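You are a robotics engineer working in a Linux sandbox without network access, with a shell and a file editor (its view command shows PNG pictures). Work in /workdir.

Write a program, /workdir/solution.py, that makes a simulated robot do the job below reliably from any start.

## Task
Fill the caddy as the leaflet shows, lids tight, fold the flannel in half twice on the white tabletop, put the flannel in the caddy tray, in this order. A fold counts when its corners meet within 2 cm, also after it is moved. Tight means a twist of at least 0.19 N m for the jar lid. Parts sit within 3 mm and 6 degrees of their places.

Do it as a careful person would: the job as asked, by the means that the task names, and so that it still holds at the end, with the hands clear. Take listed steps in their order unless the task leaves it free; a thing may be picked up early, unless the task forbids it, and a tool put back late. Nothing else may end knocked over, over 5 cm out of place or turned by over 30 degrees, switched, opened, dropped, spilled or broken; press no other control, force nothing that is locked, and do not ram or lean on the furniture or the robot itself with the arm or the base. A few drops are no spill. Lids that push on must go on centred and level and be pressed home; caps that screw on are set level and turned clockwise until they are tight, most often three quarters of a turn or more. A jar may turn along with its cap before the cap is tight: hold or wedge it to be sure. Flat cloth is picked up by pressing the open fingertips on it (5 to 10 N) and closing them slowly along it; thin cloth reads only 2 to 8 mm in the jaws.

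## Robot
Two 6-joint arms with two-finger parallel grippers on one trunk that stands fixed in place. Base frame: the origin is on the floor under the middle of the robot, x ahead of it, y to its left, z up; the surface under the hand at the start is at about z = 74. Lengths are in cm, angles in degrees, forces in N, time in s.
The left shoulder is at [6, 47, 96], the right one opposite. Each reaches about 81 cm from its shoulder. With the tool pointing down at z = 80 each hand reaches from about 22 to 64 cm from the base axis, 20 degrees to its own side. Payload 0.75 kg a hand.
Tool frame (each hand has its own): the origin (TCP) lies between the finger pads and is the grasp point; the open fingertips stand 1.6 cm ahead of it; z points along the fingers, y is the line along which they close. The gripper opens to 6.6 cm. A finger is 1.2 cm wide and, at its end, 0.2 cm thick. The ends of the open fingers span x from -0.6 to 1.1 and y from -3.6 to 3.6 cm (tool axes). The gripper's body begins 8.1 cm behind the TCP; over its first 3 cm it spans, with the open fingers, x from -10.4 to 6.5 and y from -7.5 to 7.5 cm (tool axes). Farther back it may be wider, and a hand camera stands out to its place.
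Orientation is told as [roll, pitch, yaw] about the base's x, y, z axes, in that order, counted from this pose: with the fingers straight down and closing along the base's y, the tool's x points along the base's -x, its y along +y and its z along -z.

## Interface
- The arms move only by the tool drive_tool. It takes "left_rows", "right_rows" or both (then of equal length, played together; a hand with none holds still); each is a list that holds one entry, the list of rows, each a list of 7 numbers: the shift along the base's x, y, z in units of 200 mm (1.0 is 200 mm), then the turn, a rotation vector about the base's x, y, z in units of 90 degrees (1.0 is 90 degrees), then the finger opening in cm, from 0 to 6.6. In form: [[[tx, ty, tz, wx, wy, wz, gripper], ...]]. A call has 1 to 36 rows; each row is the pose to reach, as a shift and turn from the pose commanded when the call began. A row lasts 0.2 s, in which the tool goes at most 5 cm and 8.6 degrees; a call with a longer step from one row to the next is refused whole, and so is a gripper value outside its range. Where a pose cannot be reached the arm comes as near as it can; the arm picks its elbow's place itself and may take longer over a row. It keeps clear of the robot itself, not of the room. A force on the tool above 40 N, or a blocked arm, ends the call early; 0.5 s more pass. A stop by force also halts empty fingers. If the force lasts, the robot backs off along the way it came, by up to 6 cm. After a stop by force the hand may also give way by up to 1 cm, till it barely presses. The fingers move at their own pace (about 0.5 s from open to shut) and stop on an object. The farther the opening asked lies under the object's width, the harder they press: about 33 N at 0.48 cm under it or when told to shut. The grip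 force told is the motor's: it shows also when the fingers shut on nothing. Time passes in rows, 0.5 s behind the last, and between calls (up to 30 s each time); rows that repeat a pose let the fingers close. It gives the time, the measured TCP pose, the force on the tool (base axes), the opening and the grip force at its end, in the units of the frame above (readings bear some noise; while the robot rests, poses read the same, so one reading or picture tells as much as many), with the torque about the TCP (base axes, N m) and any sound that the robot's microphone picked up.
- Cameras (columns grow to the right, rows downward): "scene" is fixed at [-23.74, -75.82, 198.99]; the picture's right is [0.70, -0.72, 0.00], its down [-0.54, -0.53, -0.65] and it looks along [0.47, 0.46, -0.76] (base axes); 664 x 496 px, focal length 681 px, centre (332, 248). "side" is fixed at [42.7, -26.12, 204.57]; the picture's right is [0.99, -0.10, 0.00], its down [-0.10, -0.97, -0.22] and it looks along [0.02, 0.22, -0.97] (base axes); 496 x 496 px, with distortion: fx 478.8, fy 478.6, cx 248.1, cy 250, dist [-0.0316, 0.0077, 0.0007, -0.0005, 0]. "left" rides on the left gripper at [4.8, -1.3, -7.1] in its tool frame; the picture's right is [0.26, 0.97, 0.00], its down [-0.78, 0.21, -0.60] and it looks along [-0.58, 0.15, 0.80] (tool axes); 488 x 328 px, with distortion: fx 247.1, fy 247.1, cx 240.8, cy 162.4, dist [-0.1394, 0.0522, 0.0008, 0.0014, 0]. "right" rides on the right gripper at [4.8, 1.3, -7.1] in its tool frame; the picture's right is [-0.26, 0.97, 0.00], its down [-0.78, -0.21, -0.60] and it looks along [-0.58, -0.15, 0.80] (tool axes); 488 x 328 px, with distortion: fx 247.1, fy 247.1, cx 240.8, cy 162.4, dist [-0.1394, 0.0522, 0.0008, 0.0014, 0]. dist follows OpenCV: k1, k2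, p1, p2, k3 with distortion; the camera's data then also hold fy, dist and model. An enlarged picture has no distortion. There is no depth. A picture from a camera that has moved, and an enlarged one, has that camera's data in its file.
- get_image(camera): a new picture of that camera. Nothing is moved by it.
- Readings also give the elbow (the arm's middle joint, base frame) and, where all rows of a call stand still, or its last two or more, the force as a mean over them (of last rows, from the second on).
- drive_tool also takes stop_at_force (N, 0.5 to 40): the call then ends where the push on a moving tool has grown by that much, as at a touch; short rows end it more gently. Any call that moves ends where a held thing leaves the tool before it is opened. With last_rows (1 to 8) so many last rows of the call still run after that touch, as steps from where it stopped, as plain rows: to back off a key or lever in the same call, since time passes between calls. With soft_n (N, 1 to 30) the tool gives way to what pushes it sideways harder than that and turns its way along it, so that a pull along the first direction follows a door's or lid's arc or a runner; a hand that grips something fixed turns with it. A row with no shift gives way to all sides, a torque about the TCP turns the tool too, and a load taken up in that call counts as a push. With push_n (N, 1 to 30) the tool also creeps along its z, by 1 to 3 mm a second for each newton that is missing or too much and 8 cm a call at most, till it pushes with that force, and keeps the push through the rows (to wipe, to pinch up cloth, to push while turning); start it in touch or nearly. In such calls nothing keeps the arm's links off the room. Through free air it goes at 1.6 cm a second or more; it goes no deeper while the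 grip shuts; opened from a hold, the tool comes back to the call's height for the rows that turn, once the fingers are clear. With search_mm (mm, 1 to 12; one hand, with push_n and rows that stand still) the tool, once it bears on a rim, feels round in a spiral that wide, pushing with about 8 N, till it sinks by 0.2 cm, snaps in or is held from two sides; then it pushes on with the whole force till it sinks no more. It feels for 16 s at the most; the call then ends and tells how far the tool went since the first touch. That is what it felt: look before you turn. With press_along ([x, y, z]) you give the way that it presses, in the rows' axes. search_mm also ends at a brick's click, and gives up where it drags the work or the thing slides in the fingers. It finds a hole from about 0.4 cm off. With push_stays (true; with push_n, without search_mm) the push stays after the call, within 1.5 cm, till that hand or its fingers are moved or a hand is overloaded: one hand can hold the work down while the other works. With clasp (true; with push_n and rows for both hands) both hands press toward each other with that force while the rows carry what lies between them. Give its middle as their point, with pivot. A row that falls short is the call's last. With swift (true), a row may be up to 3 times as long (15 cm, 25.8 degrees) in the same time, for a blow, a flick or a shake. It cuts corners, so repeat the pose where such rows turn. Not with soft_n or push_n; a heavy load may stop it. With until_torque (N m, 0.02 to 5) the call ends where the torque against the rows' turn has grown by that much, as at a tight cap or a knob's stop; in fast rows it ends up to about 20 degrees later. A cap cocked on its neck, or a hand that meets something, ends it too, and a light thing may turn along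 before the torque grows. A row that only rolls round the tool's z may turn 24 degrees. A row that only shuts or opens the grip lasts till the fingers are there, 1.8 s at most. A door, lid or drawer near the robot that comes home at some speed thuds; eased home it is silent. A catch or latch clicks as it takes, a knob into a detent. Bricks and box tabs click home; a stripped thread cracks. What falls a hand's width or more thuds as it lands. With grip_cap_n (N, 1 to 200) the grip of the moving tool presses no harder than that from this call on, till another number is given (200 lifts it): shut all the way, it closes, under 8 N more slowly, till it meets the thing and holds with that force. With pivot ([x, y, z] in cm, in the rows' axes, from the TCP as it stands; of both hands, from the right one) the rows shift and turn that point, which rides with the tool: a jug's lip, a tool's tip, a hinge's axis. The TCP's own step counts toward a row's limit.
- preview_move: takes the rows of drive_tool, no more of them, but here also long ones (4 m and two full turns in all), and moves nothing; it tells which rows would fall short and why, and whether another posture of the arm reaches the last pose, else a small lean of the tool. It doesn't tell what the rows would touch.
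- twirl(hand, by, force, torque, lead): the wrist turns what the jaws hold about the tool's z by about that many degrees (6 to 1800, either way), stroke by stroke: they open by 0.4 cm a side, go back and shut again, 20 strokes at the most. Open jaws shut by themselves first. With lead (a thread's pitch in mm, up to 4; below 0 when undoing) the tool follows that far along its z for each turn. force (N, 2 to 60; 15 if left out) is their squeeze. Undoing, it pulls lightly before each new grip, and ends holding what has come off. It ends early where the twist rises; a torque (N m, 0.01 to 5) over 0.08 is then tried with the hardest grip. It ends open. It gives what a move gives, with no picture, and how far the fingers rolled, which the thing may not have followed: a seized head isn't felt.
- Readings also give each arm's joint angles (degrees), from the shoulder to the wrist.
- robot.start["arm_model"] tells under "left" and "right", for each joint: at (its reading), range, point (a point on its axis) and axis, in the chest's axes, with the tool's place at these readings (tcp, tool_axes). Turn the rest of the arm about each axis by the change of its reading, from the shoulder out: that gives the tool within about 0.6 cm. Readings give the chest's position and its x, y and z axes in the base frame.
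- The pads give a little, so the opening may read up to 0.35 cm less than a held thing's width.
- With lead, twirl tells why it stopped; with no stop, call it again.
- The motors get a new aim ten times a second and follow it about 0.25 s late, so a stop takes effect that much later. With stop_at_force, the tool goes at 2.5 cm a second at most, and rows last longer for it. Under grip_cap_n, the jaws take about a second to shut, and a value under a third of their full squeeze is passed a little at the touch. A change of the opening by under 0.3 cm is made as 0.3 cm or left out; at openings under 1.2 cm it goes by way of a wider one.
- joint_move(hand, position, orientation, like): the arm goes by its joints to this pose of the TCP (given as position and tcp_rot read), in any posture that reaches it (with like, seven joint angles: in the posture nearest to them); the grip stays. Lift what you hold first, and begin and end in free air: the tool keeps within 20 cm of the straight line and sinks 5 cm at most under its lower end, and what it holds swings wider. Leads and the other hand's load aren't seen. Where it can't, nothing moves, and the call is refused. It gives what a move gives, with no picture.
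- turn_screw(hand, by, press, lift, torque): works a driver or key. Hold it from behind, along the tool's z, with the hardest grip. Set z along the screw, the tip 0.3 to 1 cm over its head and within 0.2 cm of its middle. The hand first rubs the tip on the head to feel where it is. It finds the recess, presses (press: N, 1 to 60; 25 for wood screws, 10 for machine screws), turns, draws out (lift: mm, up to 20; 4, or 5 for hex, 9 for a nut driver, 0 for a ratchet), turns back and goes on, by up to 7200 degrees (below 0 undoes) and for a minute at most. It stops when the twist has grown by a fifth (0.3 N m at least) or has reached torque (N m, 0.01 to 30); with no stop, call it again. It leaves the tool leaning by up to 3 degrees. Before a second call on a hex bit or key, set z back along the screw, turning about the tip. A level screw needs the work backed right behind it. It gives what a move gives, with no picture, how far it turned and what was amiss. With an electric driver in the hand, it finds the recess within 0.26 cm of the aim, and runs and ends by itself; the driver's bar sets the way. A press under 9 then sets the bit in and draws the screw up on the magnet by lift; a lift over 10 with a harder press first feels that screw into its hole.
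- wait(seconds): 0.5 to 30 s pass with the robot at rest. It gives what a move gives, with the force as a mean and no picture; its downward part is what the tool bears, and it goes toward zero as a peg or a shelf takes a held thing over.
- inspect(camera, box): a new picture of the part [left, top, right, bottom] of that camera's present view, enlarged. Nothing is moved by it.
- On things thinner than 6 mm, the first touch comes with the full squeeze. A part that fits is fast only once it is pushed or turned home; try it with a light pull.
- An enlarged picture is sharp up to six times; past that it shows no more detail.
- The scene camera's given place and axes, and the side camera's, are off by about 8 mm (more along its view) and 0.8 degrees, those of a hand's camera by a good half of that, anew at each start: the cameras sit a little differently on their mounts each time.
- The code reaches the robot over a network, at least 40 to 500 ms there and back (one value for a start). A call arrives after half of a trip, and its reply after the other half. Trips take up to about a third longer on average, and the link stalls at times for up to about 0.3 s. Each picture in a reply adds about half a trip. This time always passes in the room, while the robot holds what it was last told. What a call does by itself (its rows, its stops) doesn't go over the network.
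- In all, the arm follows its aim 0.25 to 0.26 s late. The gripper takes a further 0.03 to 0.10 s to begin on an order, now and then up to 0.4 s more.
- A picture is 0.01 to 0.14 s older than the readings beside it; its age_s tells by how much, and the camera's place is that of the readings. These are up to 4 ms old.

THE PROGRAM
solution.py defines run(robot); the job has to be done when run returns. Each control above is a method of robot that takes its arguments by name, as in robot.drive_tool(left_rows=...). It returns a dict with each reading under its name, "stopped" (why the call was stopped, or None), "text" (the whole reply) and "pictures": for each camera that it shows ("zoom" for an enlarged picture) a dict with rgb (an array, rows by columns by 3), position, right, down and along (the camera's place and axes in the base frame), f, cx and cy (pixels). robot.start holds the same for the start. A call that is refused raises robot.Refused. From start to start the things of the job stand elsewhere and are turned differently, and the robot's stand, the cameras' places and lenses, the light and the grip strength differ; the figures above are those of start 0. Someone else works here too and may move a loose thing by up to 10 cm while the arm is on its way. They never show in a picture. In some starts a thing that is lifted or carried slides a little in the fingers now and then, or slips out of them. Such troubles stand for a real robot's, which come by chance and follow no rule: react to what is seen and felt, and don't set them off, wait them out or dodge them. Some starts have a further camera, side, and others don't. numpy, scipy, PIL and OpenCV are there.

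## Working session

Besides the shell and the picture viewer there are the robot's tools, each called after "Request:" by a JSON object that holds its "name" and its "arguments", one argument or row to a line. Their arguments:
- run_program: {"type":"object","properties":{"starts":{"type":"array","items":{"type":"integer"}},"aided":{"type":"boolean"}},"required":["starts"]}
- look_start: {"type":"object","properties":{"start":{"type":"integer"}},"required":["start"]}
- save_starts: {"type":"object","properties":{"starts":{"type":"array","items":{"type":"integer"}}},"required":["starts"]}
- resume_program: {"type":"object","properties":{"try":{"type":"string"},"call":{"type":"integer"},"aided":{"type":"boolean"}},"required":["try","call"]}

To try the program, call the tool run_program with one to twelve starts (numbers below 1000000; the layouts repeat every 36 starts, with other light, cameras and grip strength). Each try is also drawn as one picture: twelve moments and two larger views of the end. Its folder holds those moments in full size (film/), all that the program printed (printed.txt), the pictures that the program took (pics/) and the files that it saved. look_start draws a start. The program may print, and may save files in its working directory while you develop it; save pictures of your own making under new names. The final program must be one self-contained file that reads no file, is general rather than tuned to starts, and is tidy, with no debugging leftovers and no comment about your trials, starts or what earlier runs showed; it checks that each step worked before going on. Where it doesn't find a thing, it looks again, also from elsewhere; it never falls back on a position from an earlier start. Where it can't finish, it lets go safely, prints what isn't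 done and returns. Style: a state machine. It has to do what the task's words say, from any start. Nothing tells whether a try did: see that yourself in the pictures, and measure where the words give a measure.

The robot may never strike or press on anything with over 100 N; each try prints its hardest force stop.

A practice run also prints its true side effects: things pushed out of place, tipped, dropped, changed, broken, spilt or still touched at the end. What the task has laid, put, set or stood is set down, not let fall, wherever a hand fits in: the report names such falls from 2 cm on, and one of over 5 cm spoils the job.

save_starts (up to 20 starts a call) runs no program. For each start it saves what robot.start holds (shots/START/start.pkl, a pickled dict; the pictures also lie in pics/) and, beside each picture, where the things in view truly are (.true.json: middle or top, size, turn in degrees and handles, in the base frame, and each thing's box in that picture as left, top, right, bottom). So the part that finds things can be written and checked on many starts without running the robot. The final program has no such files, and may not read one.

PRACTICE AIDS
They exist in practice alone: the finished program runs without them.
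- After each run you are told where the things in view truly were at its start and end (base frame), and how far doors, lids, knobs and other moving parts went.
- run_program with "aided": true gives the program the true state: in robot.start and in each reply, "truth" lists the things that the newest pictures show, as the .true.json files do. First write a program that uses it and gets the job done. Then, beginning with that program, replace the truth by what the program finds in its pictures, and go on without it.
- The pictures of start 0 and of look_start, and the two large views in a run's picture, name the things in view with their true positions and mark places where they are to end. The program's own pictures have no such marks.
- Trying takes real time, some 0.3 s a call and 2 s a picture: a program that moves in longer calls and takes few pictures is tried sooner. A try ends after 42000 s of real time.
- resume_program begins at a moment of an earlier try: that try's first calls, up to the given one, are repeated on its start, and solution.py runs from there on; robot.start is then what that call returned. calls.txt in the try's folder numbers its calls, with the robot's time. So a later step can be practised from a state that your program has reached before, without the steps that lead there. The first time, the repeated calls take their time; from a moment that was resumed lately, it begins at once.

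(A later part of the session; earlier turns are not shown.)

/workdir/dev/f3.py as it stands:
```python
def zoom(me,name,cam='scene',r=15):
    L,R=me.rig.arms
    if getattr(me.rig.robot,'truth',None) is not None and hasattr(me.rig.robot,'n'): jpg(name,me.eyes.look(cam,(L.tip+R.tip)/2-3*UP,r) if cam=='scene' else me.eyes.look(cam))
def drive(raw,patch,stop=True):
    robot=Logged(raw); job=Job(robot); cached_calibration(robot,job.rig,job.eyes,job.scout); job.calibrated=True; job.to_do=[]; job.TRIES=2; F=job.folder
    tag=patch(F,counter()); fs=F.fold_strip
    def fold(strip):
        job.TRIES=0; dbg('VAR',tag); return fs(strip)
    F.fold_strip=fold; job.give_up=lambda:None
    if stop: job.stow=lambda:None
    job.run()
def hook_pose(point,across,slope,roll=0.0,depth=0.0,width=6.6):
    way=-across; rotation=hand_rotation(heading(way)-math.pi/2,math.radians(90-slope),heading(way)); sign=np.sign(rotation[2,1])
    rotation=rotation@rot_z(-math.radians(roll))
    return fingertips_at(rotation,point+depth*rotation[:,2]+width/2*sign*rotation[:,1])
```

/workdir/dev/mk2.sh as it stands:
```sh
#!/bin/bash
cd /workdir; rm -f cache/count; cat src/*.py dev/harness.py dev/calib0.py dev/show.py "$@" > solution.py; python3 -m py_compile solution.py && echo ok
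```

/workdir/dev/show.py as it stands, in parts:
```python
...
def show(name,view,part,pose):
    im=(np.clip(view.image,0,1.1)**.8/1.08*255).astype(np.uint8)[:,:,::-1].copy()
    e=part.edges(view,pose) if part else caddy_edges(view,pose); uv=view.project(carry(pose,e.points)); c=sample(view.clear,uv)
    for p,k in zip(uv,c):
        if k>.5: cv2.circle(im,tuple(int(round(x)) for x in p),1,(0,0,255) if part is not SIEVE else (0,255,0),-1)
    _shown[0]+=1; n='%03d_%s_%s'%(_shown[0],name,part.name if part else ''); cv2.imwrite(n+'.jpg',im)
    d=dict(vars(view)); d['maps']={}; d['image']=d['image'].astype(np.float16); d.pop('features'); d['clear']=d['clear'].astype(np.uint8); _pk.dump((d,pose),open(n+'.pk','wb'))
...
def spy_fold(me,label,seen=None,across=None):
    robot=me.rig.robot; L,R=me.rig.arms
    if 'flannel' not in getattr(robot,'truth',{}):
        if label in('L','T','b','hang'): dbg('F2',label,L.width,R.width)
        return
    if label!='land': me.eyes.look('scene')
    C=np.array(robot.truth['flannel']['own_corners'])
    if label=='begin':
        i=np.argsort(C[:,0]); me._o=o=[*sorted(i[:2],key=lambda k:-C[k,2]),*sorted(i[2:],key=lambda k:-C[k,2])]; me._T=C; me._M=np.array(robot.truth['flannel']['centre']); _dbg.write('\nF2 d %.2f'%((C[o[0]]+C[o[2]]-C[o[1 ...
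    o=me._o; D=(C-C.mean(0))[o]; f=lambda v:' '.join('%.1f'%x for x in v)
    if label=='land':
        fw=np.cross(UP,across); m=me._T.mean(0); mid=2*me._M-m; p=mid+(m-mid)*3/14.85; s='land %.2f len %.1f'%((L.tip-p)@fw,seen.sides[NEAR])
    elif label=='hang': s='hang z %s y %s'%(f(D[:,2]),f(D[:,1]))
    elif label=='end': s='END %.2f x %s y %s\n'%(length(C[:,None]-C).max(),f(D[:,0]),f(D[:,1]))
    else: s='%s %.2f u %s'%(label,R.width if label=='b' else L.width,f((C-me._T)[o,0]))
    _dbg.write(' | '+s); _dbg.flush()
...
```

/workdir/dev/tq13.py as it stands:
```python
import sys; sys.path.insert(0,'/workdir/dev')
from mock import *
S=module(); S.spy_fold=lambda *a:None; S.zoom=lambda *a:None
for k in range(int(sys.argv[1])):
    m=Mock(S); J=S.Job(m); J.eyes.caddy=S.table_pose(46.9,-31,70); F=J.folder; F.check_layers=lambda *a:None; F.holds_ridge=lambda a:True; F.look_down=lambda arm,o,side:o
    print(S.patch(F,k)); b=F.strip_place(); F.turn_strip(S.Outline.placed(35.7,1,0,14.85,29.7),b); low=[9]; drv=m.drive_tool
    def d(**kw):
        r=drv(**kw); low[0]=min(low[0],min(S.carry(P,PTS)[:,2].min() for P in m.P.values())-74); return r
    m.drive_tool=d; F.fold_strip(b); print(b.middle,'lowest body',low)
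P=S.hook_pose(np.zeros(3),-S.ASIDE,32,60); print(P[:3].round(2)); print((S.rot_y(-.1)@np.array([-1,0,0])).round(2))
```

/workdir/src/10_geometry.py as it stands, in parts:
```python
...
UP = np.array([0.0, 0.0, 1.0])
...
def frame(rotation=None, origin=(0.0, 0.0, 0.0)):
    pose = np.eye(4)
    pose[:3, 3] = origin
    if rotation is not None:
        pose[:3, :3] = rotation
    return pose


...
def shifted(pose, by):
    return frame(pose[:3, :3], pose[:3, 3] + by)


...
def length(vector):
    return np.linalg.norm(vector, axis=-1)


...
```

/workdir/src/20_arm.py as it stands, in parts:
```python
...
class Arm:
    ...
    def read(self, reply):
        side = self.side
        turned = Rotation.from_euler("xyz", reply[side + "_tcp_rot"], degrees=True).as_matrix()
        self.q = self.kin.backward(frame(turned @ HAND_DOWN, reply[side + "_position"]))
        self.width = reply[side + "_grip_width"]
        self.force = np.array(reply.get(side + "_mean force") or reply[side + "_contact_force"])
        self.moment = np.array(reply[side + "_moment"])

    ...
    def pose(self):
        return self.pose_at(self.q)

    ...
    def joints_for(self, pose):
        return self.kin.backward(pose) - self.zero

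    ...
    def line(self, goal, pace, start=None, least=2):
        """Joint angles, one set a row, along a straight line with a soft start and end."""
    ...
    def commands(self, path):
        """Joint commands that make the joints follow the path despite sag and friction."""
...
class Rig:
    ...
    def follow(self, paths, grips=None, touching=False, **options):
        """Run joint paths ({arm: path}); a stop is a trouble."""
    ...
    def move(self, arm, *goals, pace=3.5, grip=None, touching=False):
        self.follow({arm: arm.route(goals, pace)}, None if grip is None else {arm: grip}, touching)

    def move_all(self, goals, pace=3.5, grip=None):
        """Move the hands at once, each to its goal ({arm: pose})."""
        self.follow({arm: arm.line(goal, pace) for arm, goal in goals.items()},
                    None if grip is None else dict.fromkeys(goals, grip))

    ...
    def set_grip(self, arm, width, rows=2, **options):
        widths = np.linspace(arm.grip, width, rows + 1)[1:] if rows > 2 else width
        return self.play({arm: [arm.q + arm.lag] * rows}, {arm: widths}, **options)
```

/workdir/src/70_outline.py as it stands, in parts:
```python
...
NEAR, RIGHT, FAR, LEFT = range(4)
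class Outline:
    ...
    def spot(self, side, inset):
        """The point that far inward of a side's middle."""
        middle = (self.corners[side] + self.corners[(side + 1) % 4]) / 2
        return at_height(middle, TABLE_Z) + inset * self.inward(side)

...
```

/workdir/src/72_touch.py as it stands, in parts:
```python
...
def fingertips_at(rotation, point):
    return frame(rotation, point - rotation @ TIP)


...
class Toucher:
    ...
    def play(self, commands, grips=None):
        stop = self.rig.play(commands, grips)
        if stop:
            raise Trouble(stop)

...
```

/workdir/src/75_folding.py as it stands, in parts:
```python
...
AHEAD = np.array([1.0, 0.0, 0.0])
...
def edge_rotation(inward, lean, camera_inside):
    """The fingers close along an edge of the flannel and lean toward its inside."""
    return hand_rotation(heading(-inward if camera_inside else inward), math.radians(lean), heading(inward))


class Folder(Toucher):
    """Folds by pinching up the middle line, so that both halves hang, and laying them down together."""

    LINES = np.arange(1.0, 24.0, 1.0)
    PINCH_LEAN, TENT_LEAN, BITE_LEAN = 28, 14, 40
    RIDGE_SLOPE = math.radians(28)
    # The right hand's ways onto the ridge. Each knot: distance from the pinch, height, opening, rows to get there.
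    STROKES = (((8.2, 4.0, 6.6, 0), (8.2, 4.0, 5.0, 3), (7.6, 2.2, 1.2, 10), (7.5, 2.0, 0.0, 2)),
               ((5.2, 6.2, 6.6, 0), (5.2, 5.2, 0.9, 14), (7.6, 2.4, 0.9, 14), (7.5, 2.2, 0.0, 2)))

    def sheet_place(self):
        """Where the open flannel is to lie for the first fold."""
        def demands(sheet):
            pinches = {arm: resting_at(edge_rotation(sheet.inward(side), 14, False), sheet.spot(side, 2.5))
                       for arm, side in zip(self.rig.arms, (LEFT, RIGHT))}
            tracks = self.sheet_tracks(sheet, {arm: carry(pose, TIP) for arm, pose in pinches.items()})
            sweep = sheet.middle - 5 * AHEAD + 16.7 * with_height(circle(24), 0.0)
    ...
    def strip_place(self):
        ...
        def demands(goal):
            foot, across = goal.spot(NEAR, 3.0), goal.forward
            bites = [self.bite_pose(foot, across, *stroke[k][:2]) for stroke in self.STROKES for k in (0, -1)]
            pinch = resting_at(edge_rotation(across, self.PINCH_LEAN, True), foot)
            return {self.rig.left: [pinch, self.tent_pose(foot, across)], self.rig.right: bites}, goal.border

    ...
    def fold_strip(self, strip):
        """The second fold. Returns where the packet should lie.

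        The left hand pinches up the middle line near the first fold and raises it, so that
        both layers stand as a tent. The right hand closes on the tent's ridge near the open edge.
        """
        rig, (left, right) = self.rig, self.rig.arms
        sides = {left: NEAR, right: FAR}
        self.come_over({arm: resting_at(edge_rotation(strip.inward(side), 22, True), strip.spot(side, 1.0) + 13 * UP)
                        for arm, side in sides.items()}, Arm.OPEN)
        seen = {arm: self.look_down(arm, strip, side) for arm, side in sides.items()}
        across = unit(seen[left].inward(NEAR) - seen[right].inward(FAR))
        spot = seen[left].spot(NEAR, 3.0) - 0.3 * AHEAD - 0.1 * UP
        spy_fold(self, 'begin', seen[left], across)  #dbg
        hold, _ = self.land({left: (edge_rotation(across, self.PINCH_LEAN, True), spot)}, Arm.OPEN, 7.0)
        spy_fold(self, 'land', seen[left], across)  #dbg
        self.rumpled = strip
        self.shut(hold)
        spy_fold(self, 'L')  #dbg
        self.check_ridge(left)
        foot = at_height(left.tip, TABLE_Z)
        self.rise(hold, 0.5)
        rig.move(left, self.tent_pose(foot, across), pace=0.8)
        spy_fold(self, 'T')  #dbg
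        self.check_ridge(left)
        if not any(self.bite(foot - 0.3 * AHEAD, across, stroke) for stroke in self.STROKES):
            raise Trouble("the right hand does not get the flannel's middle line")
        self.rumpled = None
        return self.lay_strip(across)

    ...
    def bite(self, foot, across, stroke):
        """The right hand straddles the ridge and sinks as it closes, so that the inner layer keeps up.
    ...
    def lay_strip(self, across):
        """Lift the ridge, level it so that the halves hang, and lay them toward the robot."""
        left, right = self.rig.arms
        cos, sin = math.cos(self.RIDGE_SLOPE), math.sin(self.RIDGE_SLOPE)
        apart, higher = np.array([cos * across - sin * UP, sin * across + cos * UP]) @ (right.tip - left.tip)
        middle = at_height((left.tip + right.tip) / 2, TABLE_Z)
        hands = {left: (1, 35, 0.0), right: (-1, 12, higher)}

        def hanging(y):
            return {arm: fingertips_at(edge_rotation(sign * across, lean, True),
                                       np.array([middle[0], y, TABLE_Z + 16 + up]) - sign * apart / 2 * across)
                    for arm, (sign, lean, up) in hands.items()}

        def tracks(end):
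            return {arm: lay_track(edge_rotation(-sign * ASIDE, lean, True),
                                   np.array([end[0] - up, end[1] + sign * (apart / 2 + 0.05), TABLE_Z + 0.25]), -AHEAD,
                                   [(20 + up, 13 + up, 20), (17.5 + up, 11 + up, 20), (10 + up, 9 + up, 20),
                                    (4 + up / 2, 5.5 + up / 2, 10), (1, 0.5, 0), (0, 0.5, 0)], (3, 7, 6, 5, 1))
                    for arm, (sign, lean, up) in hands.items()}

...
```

View /workdir/view/m.png

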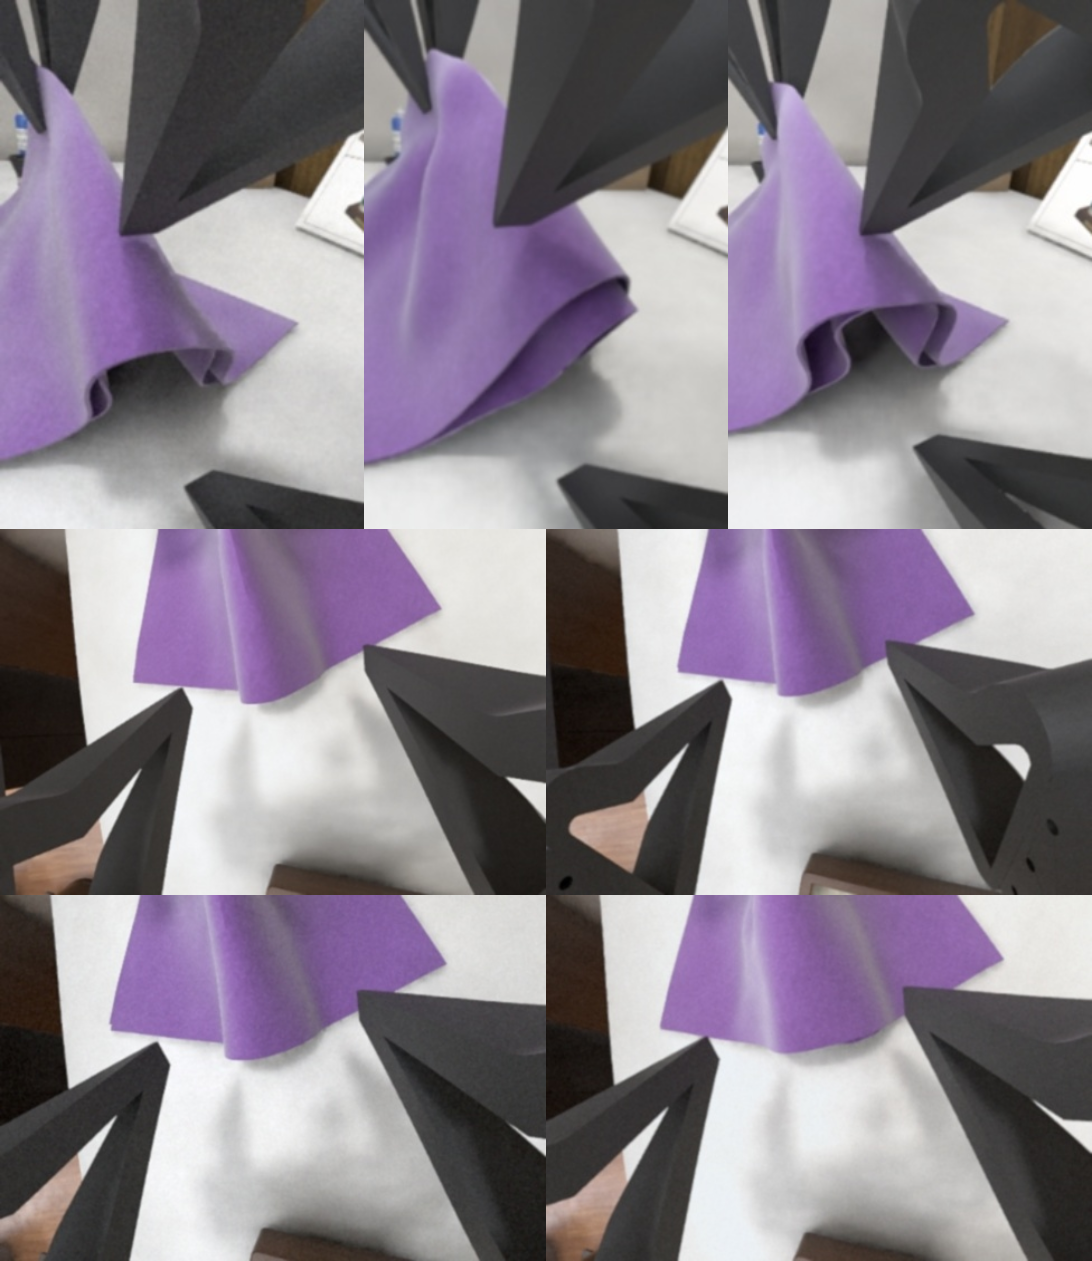

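```bash
cd /workdir && python3 - <<'E'
p='/workdir/src/75_folding.py'; s=open(p).read()
s=s.replace("    RIDGE_SLOPE = math.radians(28)\n","    RIDGE_SLOPE = math.radians(28)\n    INSET = 3.0\n    HANG_LEANS = (35, 12)\n")
s=s.replace("goal.spot(NEAR, 3.0)","goal.spot(NEAR, self.INSET)").replace("seen[left].spot(NEAR, 3.0)","seen[left].spot(NEAR, self.INSET)")
s=s.replace("hands = {left: (1, 35, 0.0), right: (-1, 12, higher)}","hands = {left: (1, self.HANG_LEANS[0], 0.0), right: (-1, self.HANG_LEANS[1], higher)}")
open(p,'w').write(s)
p='/workdir/dev/show.py'; s=open(p).read()
s=s.replace("s='hang z %s y %s'%(f(D[:,2]),f(D[:,1]))","me._H=D; s='hang z %s y %s'%(f(D[:,2]),f(D[:,1]))").replace("s='END %.2f x %s y %s\\n'%(length(C[:,None]-C).max(),f(D[:,0]),f(D[:,1]))","s='END %.2f x %s y %s sh %.1f\\n'%(length(C[:,None]-C).max(),f(D[:,0]),f(D[:,1]),(D[:,0]+me._H[:,2])@[-1,0,1,0])")
s=s.replace("f((C-me._T)[o,0])","f((C-me._T)[o,0][[0,2]])")
open(p,'w').write(s)
E
cat >> dev/f3.py <<'E'
def wipe_lay(F,push,low=.35):
    def lay(tracks,way):
        rig=F.rig; rig.move_all({a:shifted(t[0],3*UP) for a,t in tracks.items()},1.5)
        rig.follow({a:a.line(t[0],1.5)+[a.joints_for(p) for p in t] for a,t in tracks.items()})
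        W=[1,2,3,4,5,6,6,6,6,6,6,6]; S=[.5*w+e for w,e in zip(W,np.linspace(0,push,12))]
        rig.play({a:a.commands([a.joints_for(shifted(t[-1],low*min(k/3,1)*UP+s*way)) for k,s in enumerate(S)]) for a,t in tracks.items()},dict.fromkeys(tracks,W))
        rig.move_all({a:shifted(a.pose,7*UP+.5*way) for a in tracks},1.5)
    ls=F.lay_strip
    def lay_strip(across):
        F.lay=lay
        try: return ls(across)
        finally: del F.lay
    F.lay_strip=lay_strip
def lenient(F):
    hr=F.holds_ridge; F.holds_ridge=lambda a:hr(a) or a.side=='right'; F.check_layers=lambda *a:None
def offset_bite(F,off):
    F.bite_pose=lambda foot,across,d,h: fingertips_at(edge_rotation(-across,F.BITE_LEAN,True),foot+(off+.3)*AHEAD+d*across+h*UP)
E
cat > dev/exp72.py <<'E'
def patch(F,k):
    v=k%3; lenient(F); F.STROKES=F.STROKES[:1]; R=F.rig.right
    if (k//3)%2==0: wipe_lay(F,2.5)
    if v==0:
        offset_bite(F,-.4); bite=F.bite
        def two(foot,across,stroke):
            bite(foot,across,((4.9,6.6,6.6,0),(4.9,6.6,4.0,3),(4.3,5.5,1.2,8),(4.2,5.4,0,2))); F.rig.set_grip(R,6.6,7); F.rig.move(R,R.pose@frame(None,-5*UP),pace=1.5); zoom(F,'c1','right'); return bite(foot,across,stroke)
        F.bite=two
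    elif v==1:
        F.INSET=5.0; F.BITE_LEAN=48; F.HANG_LEANS=(35,20); offset_bite(F,-.4)
        F.tent_pose=lambda foot,across: fingertips_at(edge_rotation(across,14,True),foot+0.4*across+5.8*UP)
        F.STROKES=(((6.3,3.6,6.6,0),(6.3,3.6,4.6,3),(5.7,2.3,1.2,9),(5.6,2.1,0,2)),)
    else: offset_bite(F,-.8)
    return ('pre','in5','off8')[v]+' wipe'*((k//3)%2==0)
def main(raw): drive(raw,patch)
E
sed -i 's/^P=S.hook.*//' dev/tq13.py; dev/mk2.sh dev/f3.py dev/exp72.py && python3 dev/tq13.py 3
```

```text
ok
pre wipe
HANDS 0.2 (array([39.1,  7.9, 84.1]), array([38.7,  2.3, 81.8]))
HANDS 0.0 (array([39.1,  7.9, 84.1]), array([38.7,  2.5, 82.6]))
HANDS 0.0 (array([39.1,  7.9, 84.1]), array([38.8,  2.6, 83.5]))
HANDS 0.4 (array([39.1,  7.9, 84.1]), array([38.7,  3. , 80.6]))
HANDS 0.0 (array([39.1,  7.9, 84.1]), array([38.9,  2.3, 82.5]))
[39.5  3.5 74. ] lowest body [np.float64(1.7328423143305685)]
in5 wipe
[39.5  5.5 74. ] lowest body [np.float64(0.5523378274736501)]
off8 wipe
[39.5  3.5 74. ] lowest body [np.float64(1.7328423143305685)]
```

```bash
cd /workdir && cat dev/f3.py && cat dev/exp72.py && cat src/75_folding.py
```

```text
def zoom(me,name,cam='scene',r=15):
    L,R=me.rig.arms
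    if getattr(me.rig.robot,'truth',None) is not None and hasattr(me.rig.robot,'n'): jpg(name,me.eyes.look(cam,(L.tip+R.tip)/2-3*UP,r) if cam=='scene' else me.eyes.look(cam))
def drive(raw,patch,stop=True):
    robot=Logged(raw); job=Job(robot); cached_calibration(robot,job.rig,job.eyes,job.scout); job.calibrated=True; job.to_do=[]; job.TRIES=2; F=job.folder
    tag=patch(F,counter()); fs=F.fold_strip
    def fold(strip):
        job.TRIES=0; dbg('VAR',tag); return fs(strip)
    F.fold_strip=fold; job.give_up=lambda:None
    if stop: job.stow=lambda:None
    job.run()
def hook_pose(point,across,slope,roll=0.0,depth=0.0,width=6.6):
    way=-across; rotation=hand_rotation(heading(way)-math.pi/2,math.radians(90-slope),heading(way)); sign=np.sign(rotation[2,1])
    rotation=rotation@rot_z(-math.radians(roll))
    return fingertips_at(rotation,point+depth*rotation[:,2]+width/2*sign*rotation[:,1])
def wipe_lay(F,push,low=.35):
    def lay(tracks,way):
        rig=F.rig; rig.move_all({a:shifted(t[0],3*UP) for a,t in tracks.items()},1.5)
        rig.follow({a:a.line(t[0],1.5)+[a.joints_for(p) for p in t] for a,t in tracks.items()})
        W=[1,2,3,4,5,6,6,6,6,6,6,6]; S=[.5*w+e for w,e in zip(W,np.linspace(0,push,12))]
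        rig.play({a:a.commands([a.joints_for(shifted(t[-1],low*min(k/3,1)*UP+s*way)) for k,s in enumerate(S)]) for a,t in tracks.items()},dict.fromkeys(tracks,W))
        rig.move_all({a:shifted(a.pose,7*UP+.5*way) for a in tracks},1.5)
    ls=F.lay_strip
    def lay_strip(across):
        F.lay=lay
        try: return ls(across)
        finally: del F.lay
    F.lay_strip=lay_strip
def lenient(F):
    hr=F.holds_ridge; F.holds_ridge=lambda a:hr(a) or a.side=='right'; F.check_layers=lambda *a:None
def offset_bite(F,off):
    F.bite_pose=lambda foot,across,d,h: fingertips_at(edge_rotation(-across,F.BITE_LEAN,True),foot+(off+.3)*AHEAD+d*across+h*UP)
def patch(F,k):
    v=k%3; lenient(F); F.STROKES=F.STROKES[:1]; R=F.rig.right
    if (k//3)%2==0: wipe_lay(F,2.5)
    if v==0:
        offset_bite(F,-.4); bite=F.bite
        def two(foot,across,stroke):
            bite(foot,across,((4.9,6.6,6.6,0),(4.9,6.6,4.0,3),(4.3,5.5,1.2,8),(4.2,5.4,0,2))); F.rig.set_grip(R,6.6,7); F.rig.move(R,R.pose@frame(None,-5*UP),pace=1.5); zoom(F,'c1','right'); return bite(foot,across,stroke)
        F.bite=two
    elif v==1:
        F.INSET=5.0; F.BITE_LEAN=48; F.HANG_LEANS=(35,20); offset_bite(F,-.4)
        F.tent_pose=lambda foot,across: fingertips_at(edge_rotation(across,14,True),foot+0.4*across+5.8*UP)
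        F.STROKES=(((6.3,3.6,6.6,0),(6.3,3.6,4.6,3),(5.7,2.3,1.2,9),(5.6,2.1,0,2)),)
    else: offset_bite(F,-.8)
    return ('pre','in5','off8')[v]+' wipe'*((k//3)%2==0)
def main(raw): drive(raw,patch)
# ---------------------------------------------------------------- folding the flannel

AHEAD = np.array([1.0, 0.0, 0.0])
ASIDE = np.array([0.0, 1.0, 0.0])
HALF_SHEET = SHEET / 2


def edge_rotation(inward, lean, camera_inside):
    """The fingers close along an edge of the flannel and lean toward its inside."""
    return hand_rotation(heading(-inward if camera_inside else inward), math.radians(lean), heading(inward))


class Folder(Toucher):
    """Folds by pinching up the middle line, so that both halves hang, and laying them down together."""

    LINES = np.arange(1.0, 24.0, 1.0)
    PINCH_LEAN, TENT_LEAN, BITE_LEAN = 28, 14, 40
    RIDGE_SLOPE = math.radians(28)
    INSET = 3.0
    HANG_LEANS = (35, 12)
    # The right hand's ways onto the ridge. Each knot: distance from the pinch, height, opening, rows to get there.
    STROKES = (((8.2, 4.0, 6.6, 0), (8.2, 4.0, 5.0, 3), (7.6, 2.2, 1.2, 10), (7.5, 2.0, 0.0, 2)),
               ((5.2, 6.2, 6.6, 0), (5.2, 5.2, 0.9, 14), (7.6, 2.4, 0.9, 14), (7.5, 2.2, 0.0, 2)))

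    def sheet_place(self):
        """Where the open flannel is to lie for the first fold."""
        def demands(sheet):
            pinches = {arm: resting_at(edge_rotation(sheet.inward(side), 14, False), sheet.spot(side, 2.5))
                       for arm, side in zip(self.rig.arms, (LEFT, RIGHT))}
            tracks = self.sheet_tracks(sheet, {arm: carry(pose, TIP) for arm, pose in pinches.items()})
            sweep = sheet.middle - 5 * AHEAD + 16.7 * with_height(circle(24), 0.0)
            return ({arm: [pinches[arm], *tracks[arm][::-4], tracks[arm][0]] for arm in tracks},
                    np.vstack([sheet.border, sweep]))

        options = [Outline.placed(x, y, 0, SHEET, SHEET) for y in self.LINES for x in (42.0, 39.5)]
        return self.first_fit(options, demands, "fold the flannel")

    def spread(self, sheet, goal):
        """Draw the open flannel to its place by the near corners, stretching it flat."""
        x, y = 3.0 - sheet.depth / 2, sheet.sides[NEAR] / 2 - 2.5
        self.drag(sheet, goal, {self.rig.left: (x, y, -90, 10), self.rig.right: (x, -y, 90, 10)}, 2.0,
                  float(np.clip((SHEET - sheet.sides[NEAR]) / 2 + 0.3, 0.3, 1.3)))

    def sheet_tracks(self, sheet, held):
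        hang, apart = HALF_SHEET - 1.7, length(held[self.rig.left] - held[self.rig.right])
        knots = [(hang + 7, hang + 0.5, 10), (hang + 5.5, hang - 1.5, 8), (hang - 1, hang - 3, 3), (6, 5.5, 0),
                 (1.5, 0.3, 0), (0, 0.3, 0)]
        end = sheet.middle - 12 * AHEAD
        return {arm: lay_track(edge_rotation(-sign * ASIDE, 14, False),
                               at_height(end + sign * apart / 2 * ASIDE, held[arm][2] + 0.35), -AHEAD, knots,
                               (2, 6, 7, 7, 1))
                for arm, sign in zip(self.rig.arms, (1, -1))}

    def fold_sheet(self, sheet):
        """The first fold: each hand pinches up one end of the middle line. Returns where the strip should lie."""
        left, right = self.rig.arms
        sides = {left: LEFT, right: RIGHT}
        self.come_over({arm: resting_at(edge_rotation(sheet.inward(side), 14, False), sheet.spot(side, 2.5) + 13 * UP)
                        for arm, side in sides.items()}, 4.0)
        spots = {arm: self.look_down(arm, sheet, side).spot(side, 2.5) for arm, side in sides.items()}
        outward = {arm: unit(spots[arm] - spots[self.rig.other(arm)]) for arm in spots}
        rotations = {arm: edge_rotation(-outward[arm], 14, False) for arm in spots}
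        hold, held = self.land({arm: (rotations[arm], spots[arm] + 0.1 * UP) for arm in spots}, 4.0, 7.0,
                               {arm: 0.3 * outward[arm] for arm in spots})
        self.shut(hold)
        dbg('PINCH1', left.width, right.width)  #dbg
        self.check_layers(2, left, right)
        self.rig.move_all({arm: resting_at(rotations[arm], held[arm] + (HALF_SHEET + 1.8) * UP) for arm in held}, 1.5)
        self.check_layers(2, left, right)
        self.lay(self.sheet_tracks(sheet, held), -AHEAD)
        return Outline.placed(sheet.middle[0] - 6.3, sheet.middle[1], 0, HALF_SHEET, SHEET)

    @staticmethod
    def check_layers(layers, *arms):
        if not all(0.045 * layers < arm.width < 0.1 * layers + 0.25 for arm in arms):
            raise Trouble("the fingers do not hold the flannel as meant")

    def tent_pose(self, foot, across):
        return fingertips_at(edge_rotation(across, self.TENT_LEAN, True), foot + 0.5 * across + 7.3 * UP)

    def bite_pose(self, foot, across, distance, height):
        return fingertips_at(edge_rotation(-across, self.BITE_LEAN, True), foot + distance * across + height * UP)

    def strip_place(self):
        """Where the strip is to lie, lengthwise and with its fold on the left, for the second fold."""
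        def demands(goal):
            foot, across = goal.spot(NEAR, self.INSET), goal.forward
            bites = [self.bite_pose(foot, across, *stroke[k][:2]) for stroke in self.STROKES for k in (0, -1)]
            pinch = resting_at(edge_rotation(across, self.PINCH_LEAN, True), foot)
            return {self.rig.left: [pinch, self.tent_pose(foot, across)], self.rig.right: bites}, goal.border

        options = [Outline.placed(39.5, y, -90, HALF_SHEET, SHEET) for y in self.LINES + 0.5]
        return self.first_fit(options, demands, "fold the flannel again")

    def turn_strip(self, strip, goal):
        self.drag(strip, goal, {self.rig.left: (0, 9, 0, 18), self.rig.right: (0, -9, 90, 18)}, 1.5, 0.35)

    def smooth(self):
        """Stretch the strip flat again after a pinch that came to nothing."""
        strip, self.rumpled = self.rumpled, None
        self.drag(strip, strip, {self.rig.left: (2, 8, 0, 18), self.rig.right: (2, -8, 90, 18)}, 1.5, 2.2)

    def fold_strip(self, strip):
        """The second fold. Returns where the packet should lie.

        The left hand pinches up the middle line near the first fold and raises it, so that
        both layers stand as a tent. The right hand closes on the tent's ridge near the open edge.
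        """
        rig, (left, right) = self.rig, self.rig.arms
        sides = {left: NEAR, right: FAR}
        self.come_over({arm: resting_at(edge_rotation(strip.inward(side), 22, True), strip.spot(side, 1.0) + 13 * UP)
                        for arm, side in sides.items()}, Arm.OPEN)
        seen = {arm: self.look_down(arm, strip, side) for arm, side in sides.items()}
        across = unit(seen[left].inward(NEAR) - seen[right].inward(FAR))
        spot = seen[left].spot(NEAR, self.INSET) - 0.3 * AHEAD - 0.1 * UP
        spy_fold(self, 'begin', seen[left], across)  #dbg
        hold, _ = self.land({left: (edge_rotation(across, self.PINCH_LEAN, True), spot)}, Arm.OPEN, 7.0)
        spy_fold(self, 'land', seen[left], across)  #dbg
        self.rumpled = strip
        self.shut(hold)
        spy_fold(self, 'L')  #dbg
        self.check_ridge(left)
        foot = at_height(left.tip, TABLE_Z)
        self.rise(hold, 0.5)
        rig.move(left, self.tent_pose(foot, across), pace=0.8)
        spy_fold(self, 'T')  #dbg
        self.check_ridge(left)
        if not any(self.bite(foot - 0.3 * AHEAD, across, stroke) for stroke in self.STROKES):
            raise Trouble("the right hand does not get the flannel's middle line")
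        self.rumpled = None
        return self.lay_strip(across)

    @staticmethod
    def holds_ridge(arm):
        """Four layers lie flat between the pads; a blunt crease reads more, a layer left behind less."""
        return 0.295 < arm.width < 0.47

    def check_ridge(self, arm):
        if not self.holds_ridge(arm):
            raise Trouble("the fingers do not hold a sharp crease of both layers")

    def bite(self, foot, across, stroke):
        """The right hand straddles the ridge and sinks as it closes, so that the inner layer keeps up.

        Returns whether it holds the ridge; if not, it lets go and draws back.
        """
        rig, arm, knots = self.rig, self.rig.right, np.array(stroke)
        begin = self.bite_pose(foot, across, *knots[0, :2])
        rig.move(arm, begin @ frame(None, -6 * UP), pace=1.5)
        rig.move(arm, begin, pace=0.7)
        rig.follow({arm: arm.line(begin, 1.0, least=3)})
        rows = np.vstack([np.linspace(a, b, int(b[3]) + 1)[1:] for a, b in zip(knots, knots[1:])] + [knots[-1]] * 3)
        hold = arm.commands([arm.joints_for(self.bite_pose(foot, across, *row[:2])) for row in rows])
        if rig.play({arm: hold}, {arm: rows[:, 2]}):
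            self.shut({arm: hold[-1]}, 1)
        spy_fold(self, 'b')  #dbg
        if self.holds_ridge(arm):
            return True
        rig.set_grip(arm, Arm.OPEN, 7)
        rig.move(arm, arm.pose @ frame(None, -6 * UP), pace=1.5)
        return False

    def lay_strip(self, across):
        """Lift the ridge, level it so that the halves hang, and lay them toward the robot."""
        left, right = self.rig.arms
        cos, sin = math.cos(self.RIDGE_SLOPE), math.sin(self.RIDGE_SLOPE)
        apart, higher = np.array([cos * across - sin * UP, sin * across + cos * UP]) @ (right.tip - left.tip)
        middle = at_height((left.tip + right.tip) / 2, TABLE_Z)
        hands = {left: (1, self.HANG_LEANS[0], 0.0), right: (-1, self.HANG_LEANS[1], higher)}

        def hanging(y):
            return {arm: fingertips_at(edge_rotation(sign * across, lean, True),
                                       np.array([middle[0], y, TABLE_Z + 16 + up]) - sign * apart / 2 * across)
                    for arm, (sign, lean, up) in hands.items()}

        def tracks(end):
            return {arm: lay_track(edge_rotation(-sign * ASIDE, lean, True),
                                   np.array([end[0] - up, end[1] + sign * (apart / 2 + 0.05), TABLE_Z + 0.25]), -AHEAD,
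                                   [(20 + up, 13 + up, 20), (17.5 + up, 11 + up, 20), (10 + up, 9 + up, 20),
                                    (4 + up / 2, 5.5 + up / 2, 10), (1, 0.5, 0), (0, 0.5, 0)], (3, 7, 6, 5, 1))
                    for arm, (sign, lean, up) in hands.items()}

        def packet(end):
            return Outline.placed(end[0] + 4.2, end[1] - 1.0, 0, HALF_SHEET, HALF_SHEET)

        lines = sorted(self.LINES - 3, key=lambda y: abs(y - middle[1] - 1.5))
        end = self.first_fit([(x, y) for y in lines for x in (30.0, 28.0)],
                             lambda end: ({arm: track[::-3] + track[:1] for arm, track in tracks(end).items()},
                                          np.vstack([packet(end).border, packet(end).border + 8 * AHEAD])),
                             "lay the flannel down")
        line = self.first_fit(np.linspace(middle[1], end[1] - 3, 8),
                              lambda y: ({arm: [pose] for arm, pose in hanging(y).items()}, []), "lift the flannel")
        spy_lay(middle, line, end, apart, higher)  #dbg
        self.rig.move_all({arm: shifted(arm.pose, 10 * UP + (line - middle[1]) * ASIDE) for arm in hands}, 1.2)
        self.rig.move_all(hanging(line), 1.2)
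        spy_fold(self, 'hang')  #dbg
        self.check_layers(4, left, right)
        self.lay(tracks(end), -AHEAD)
        spy_fold(self, 'end')  #dbg
        return packet(end)
```

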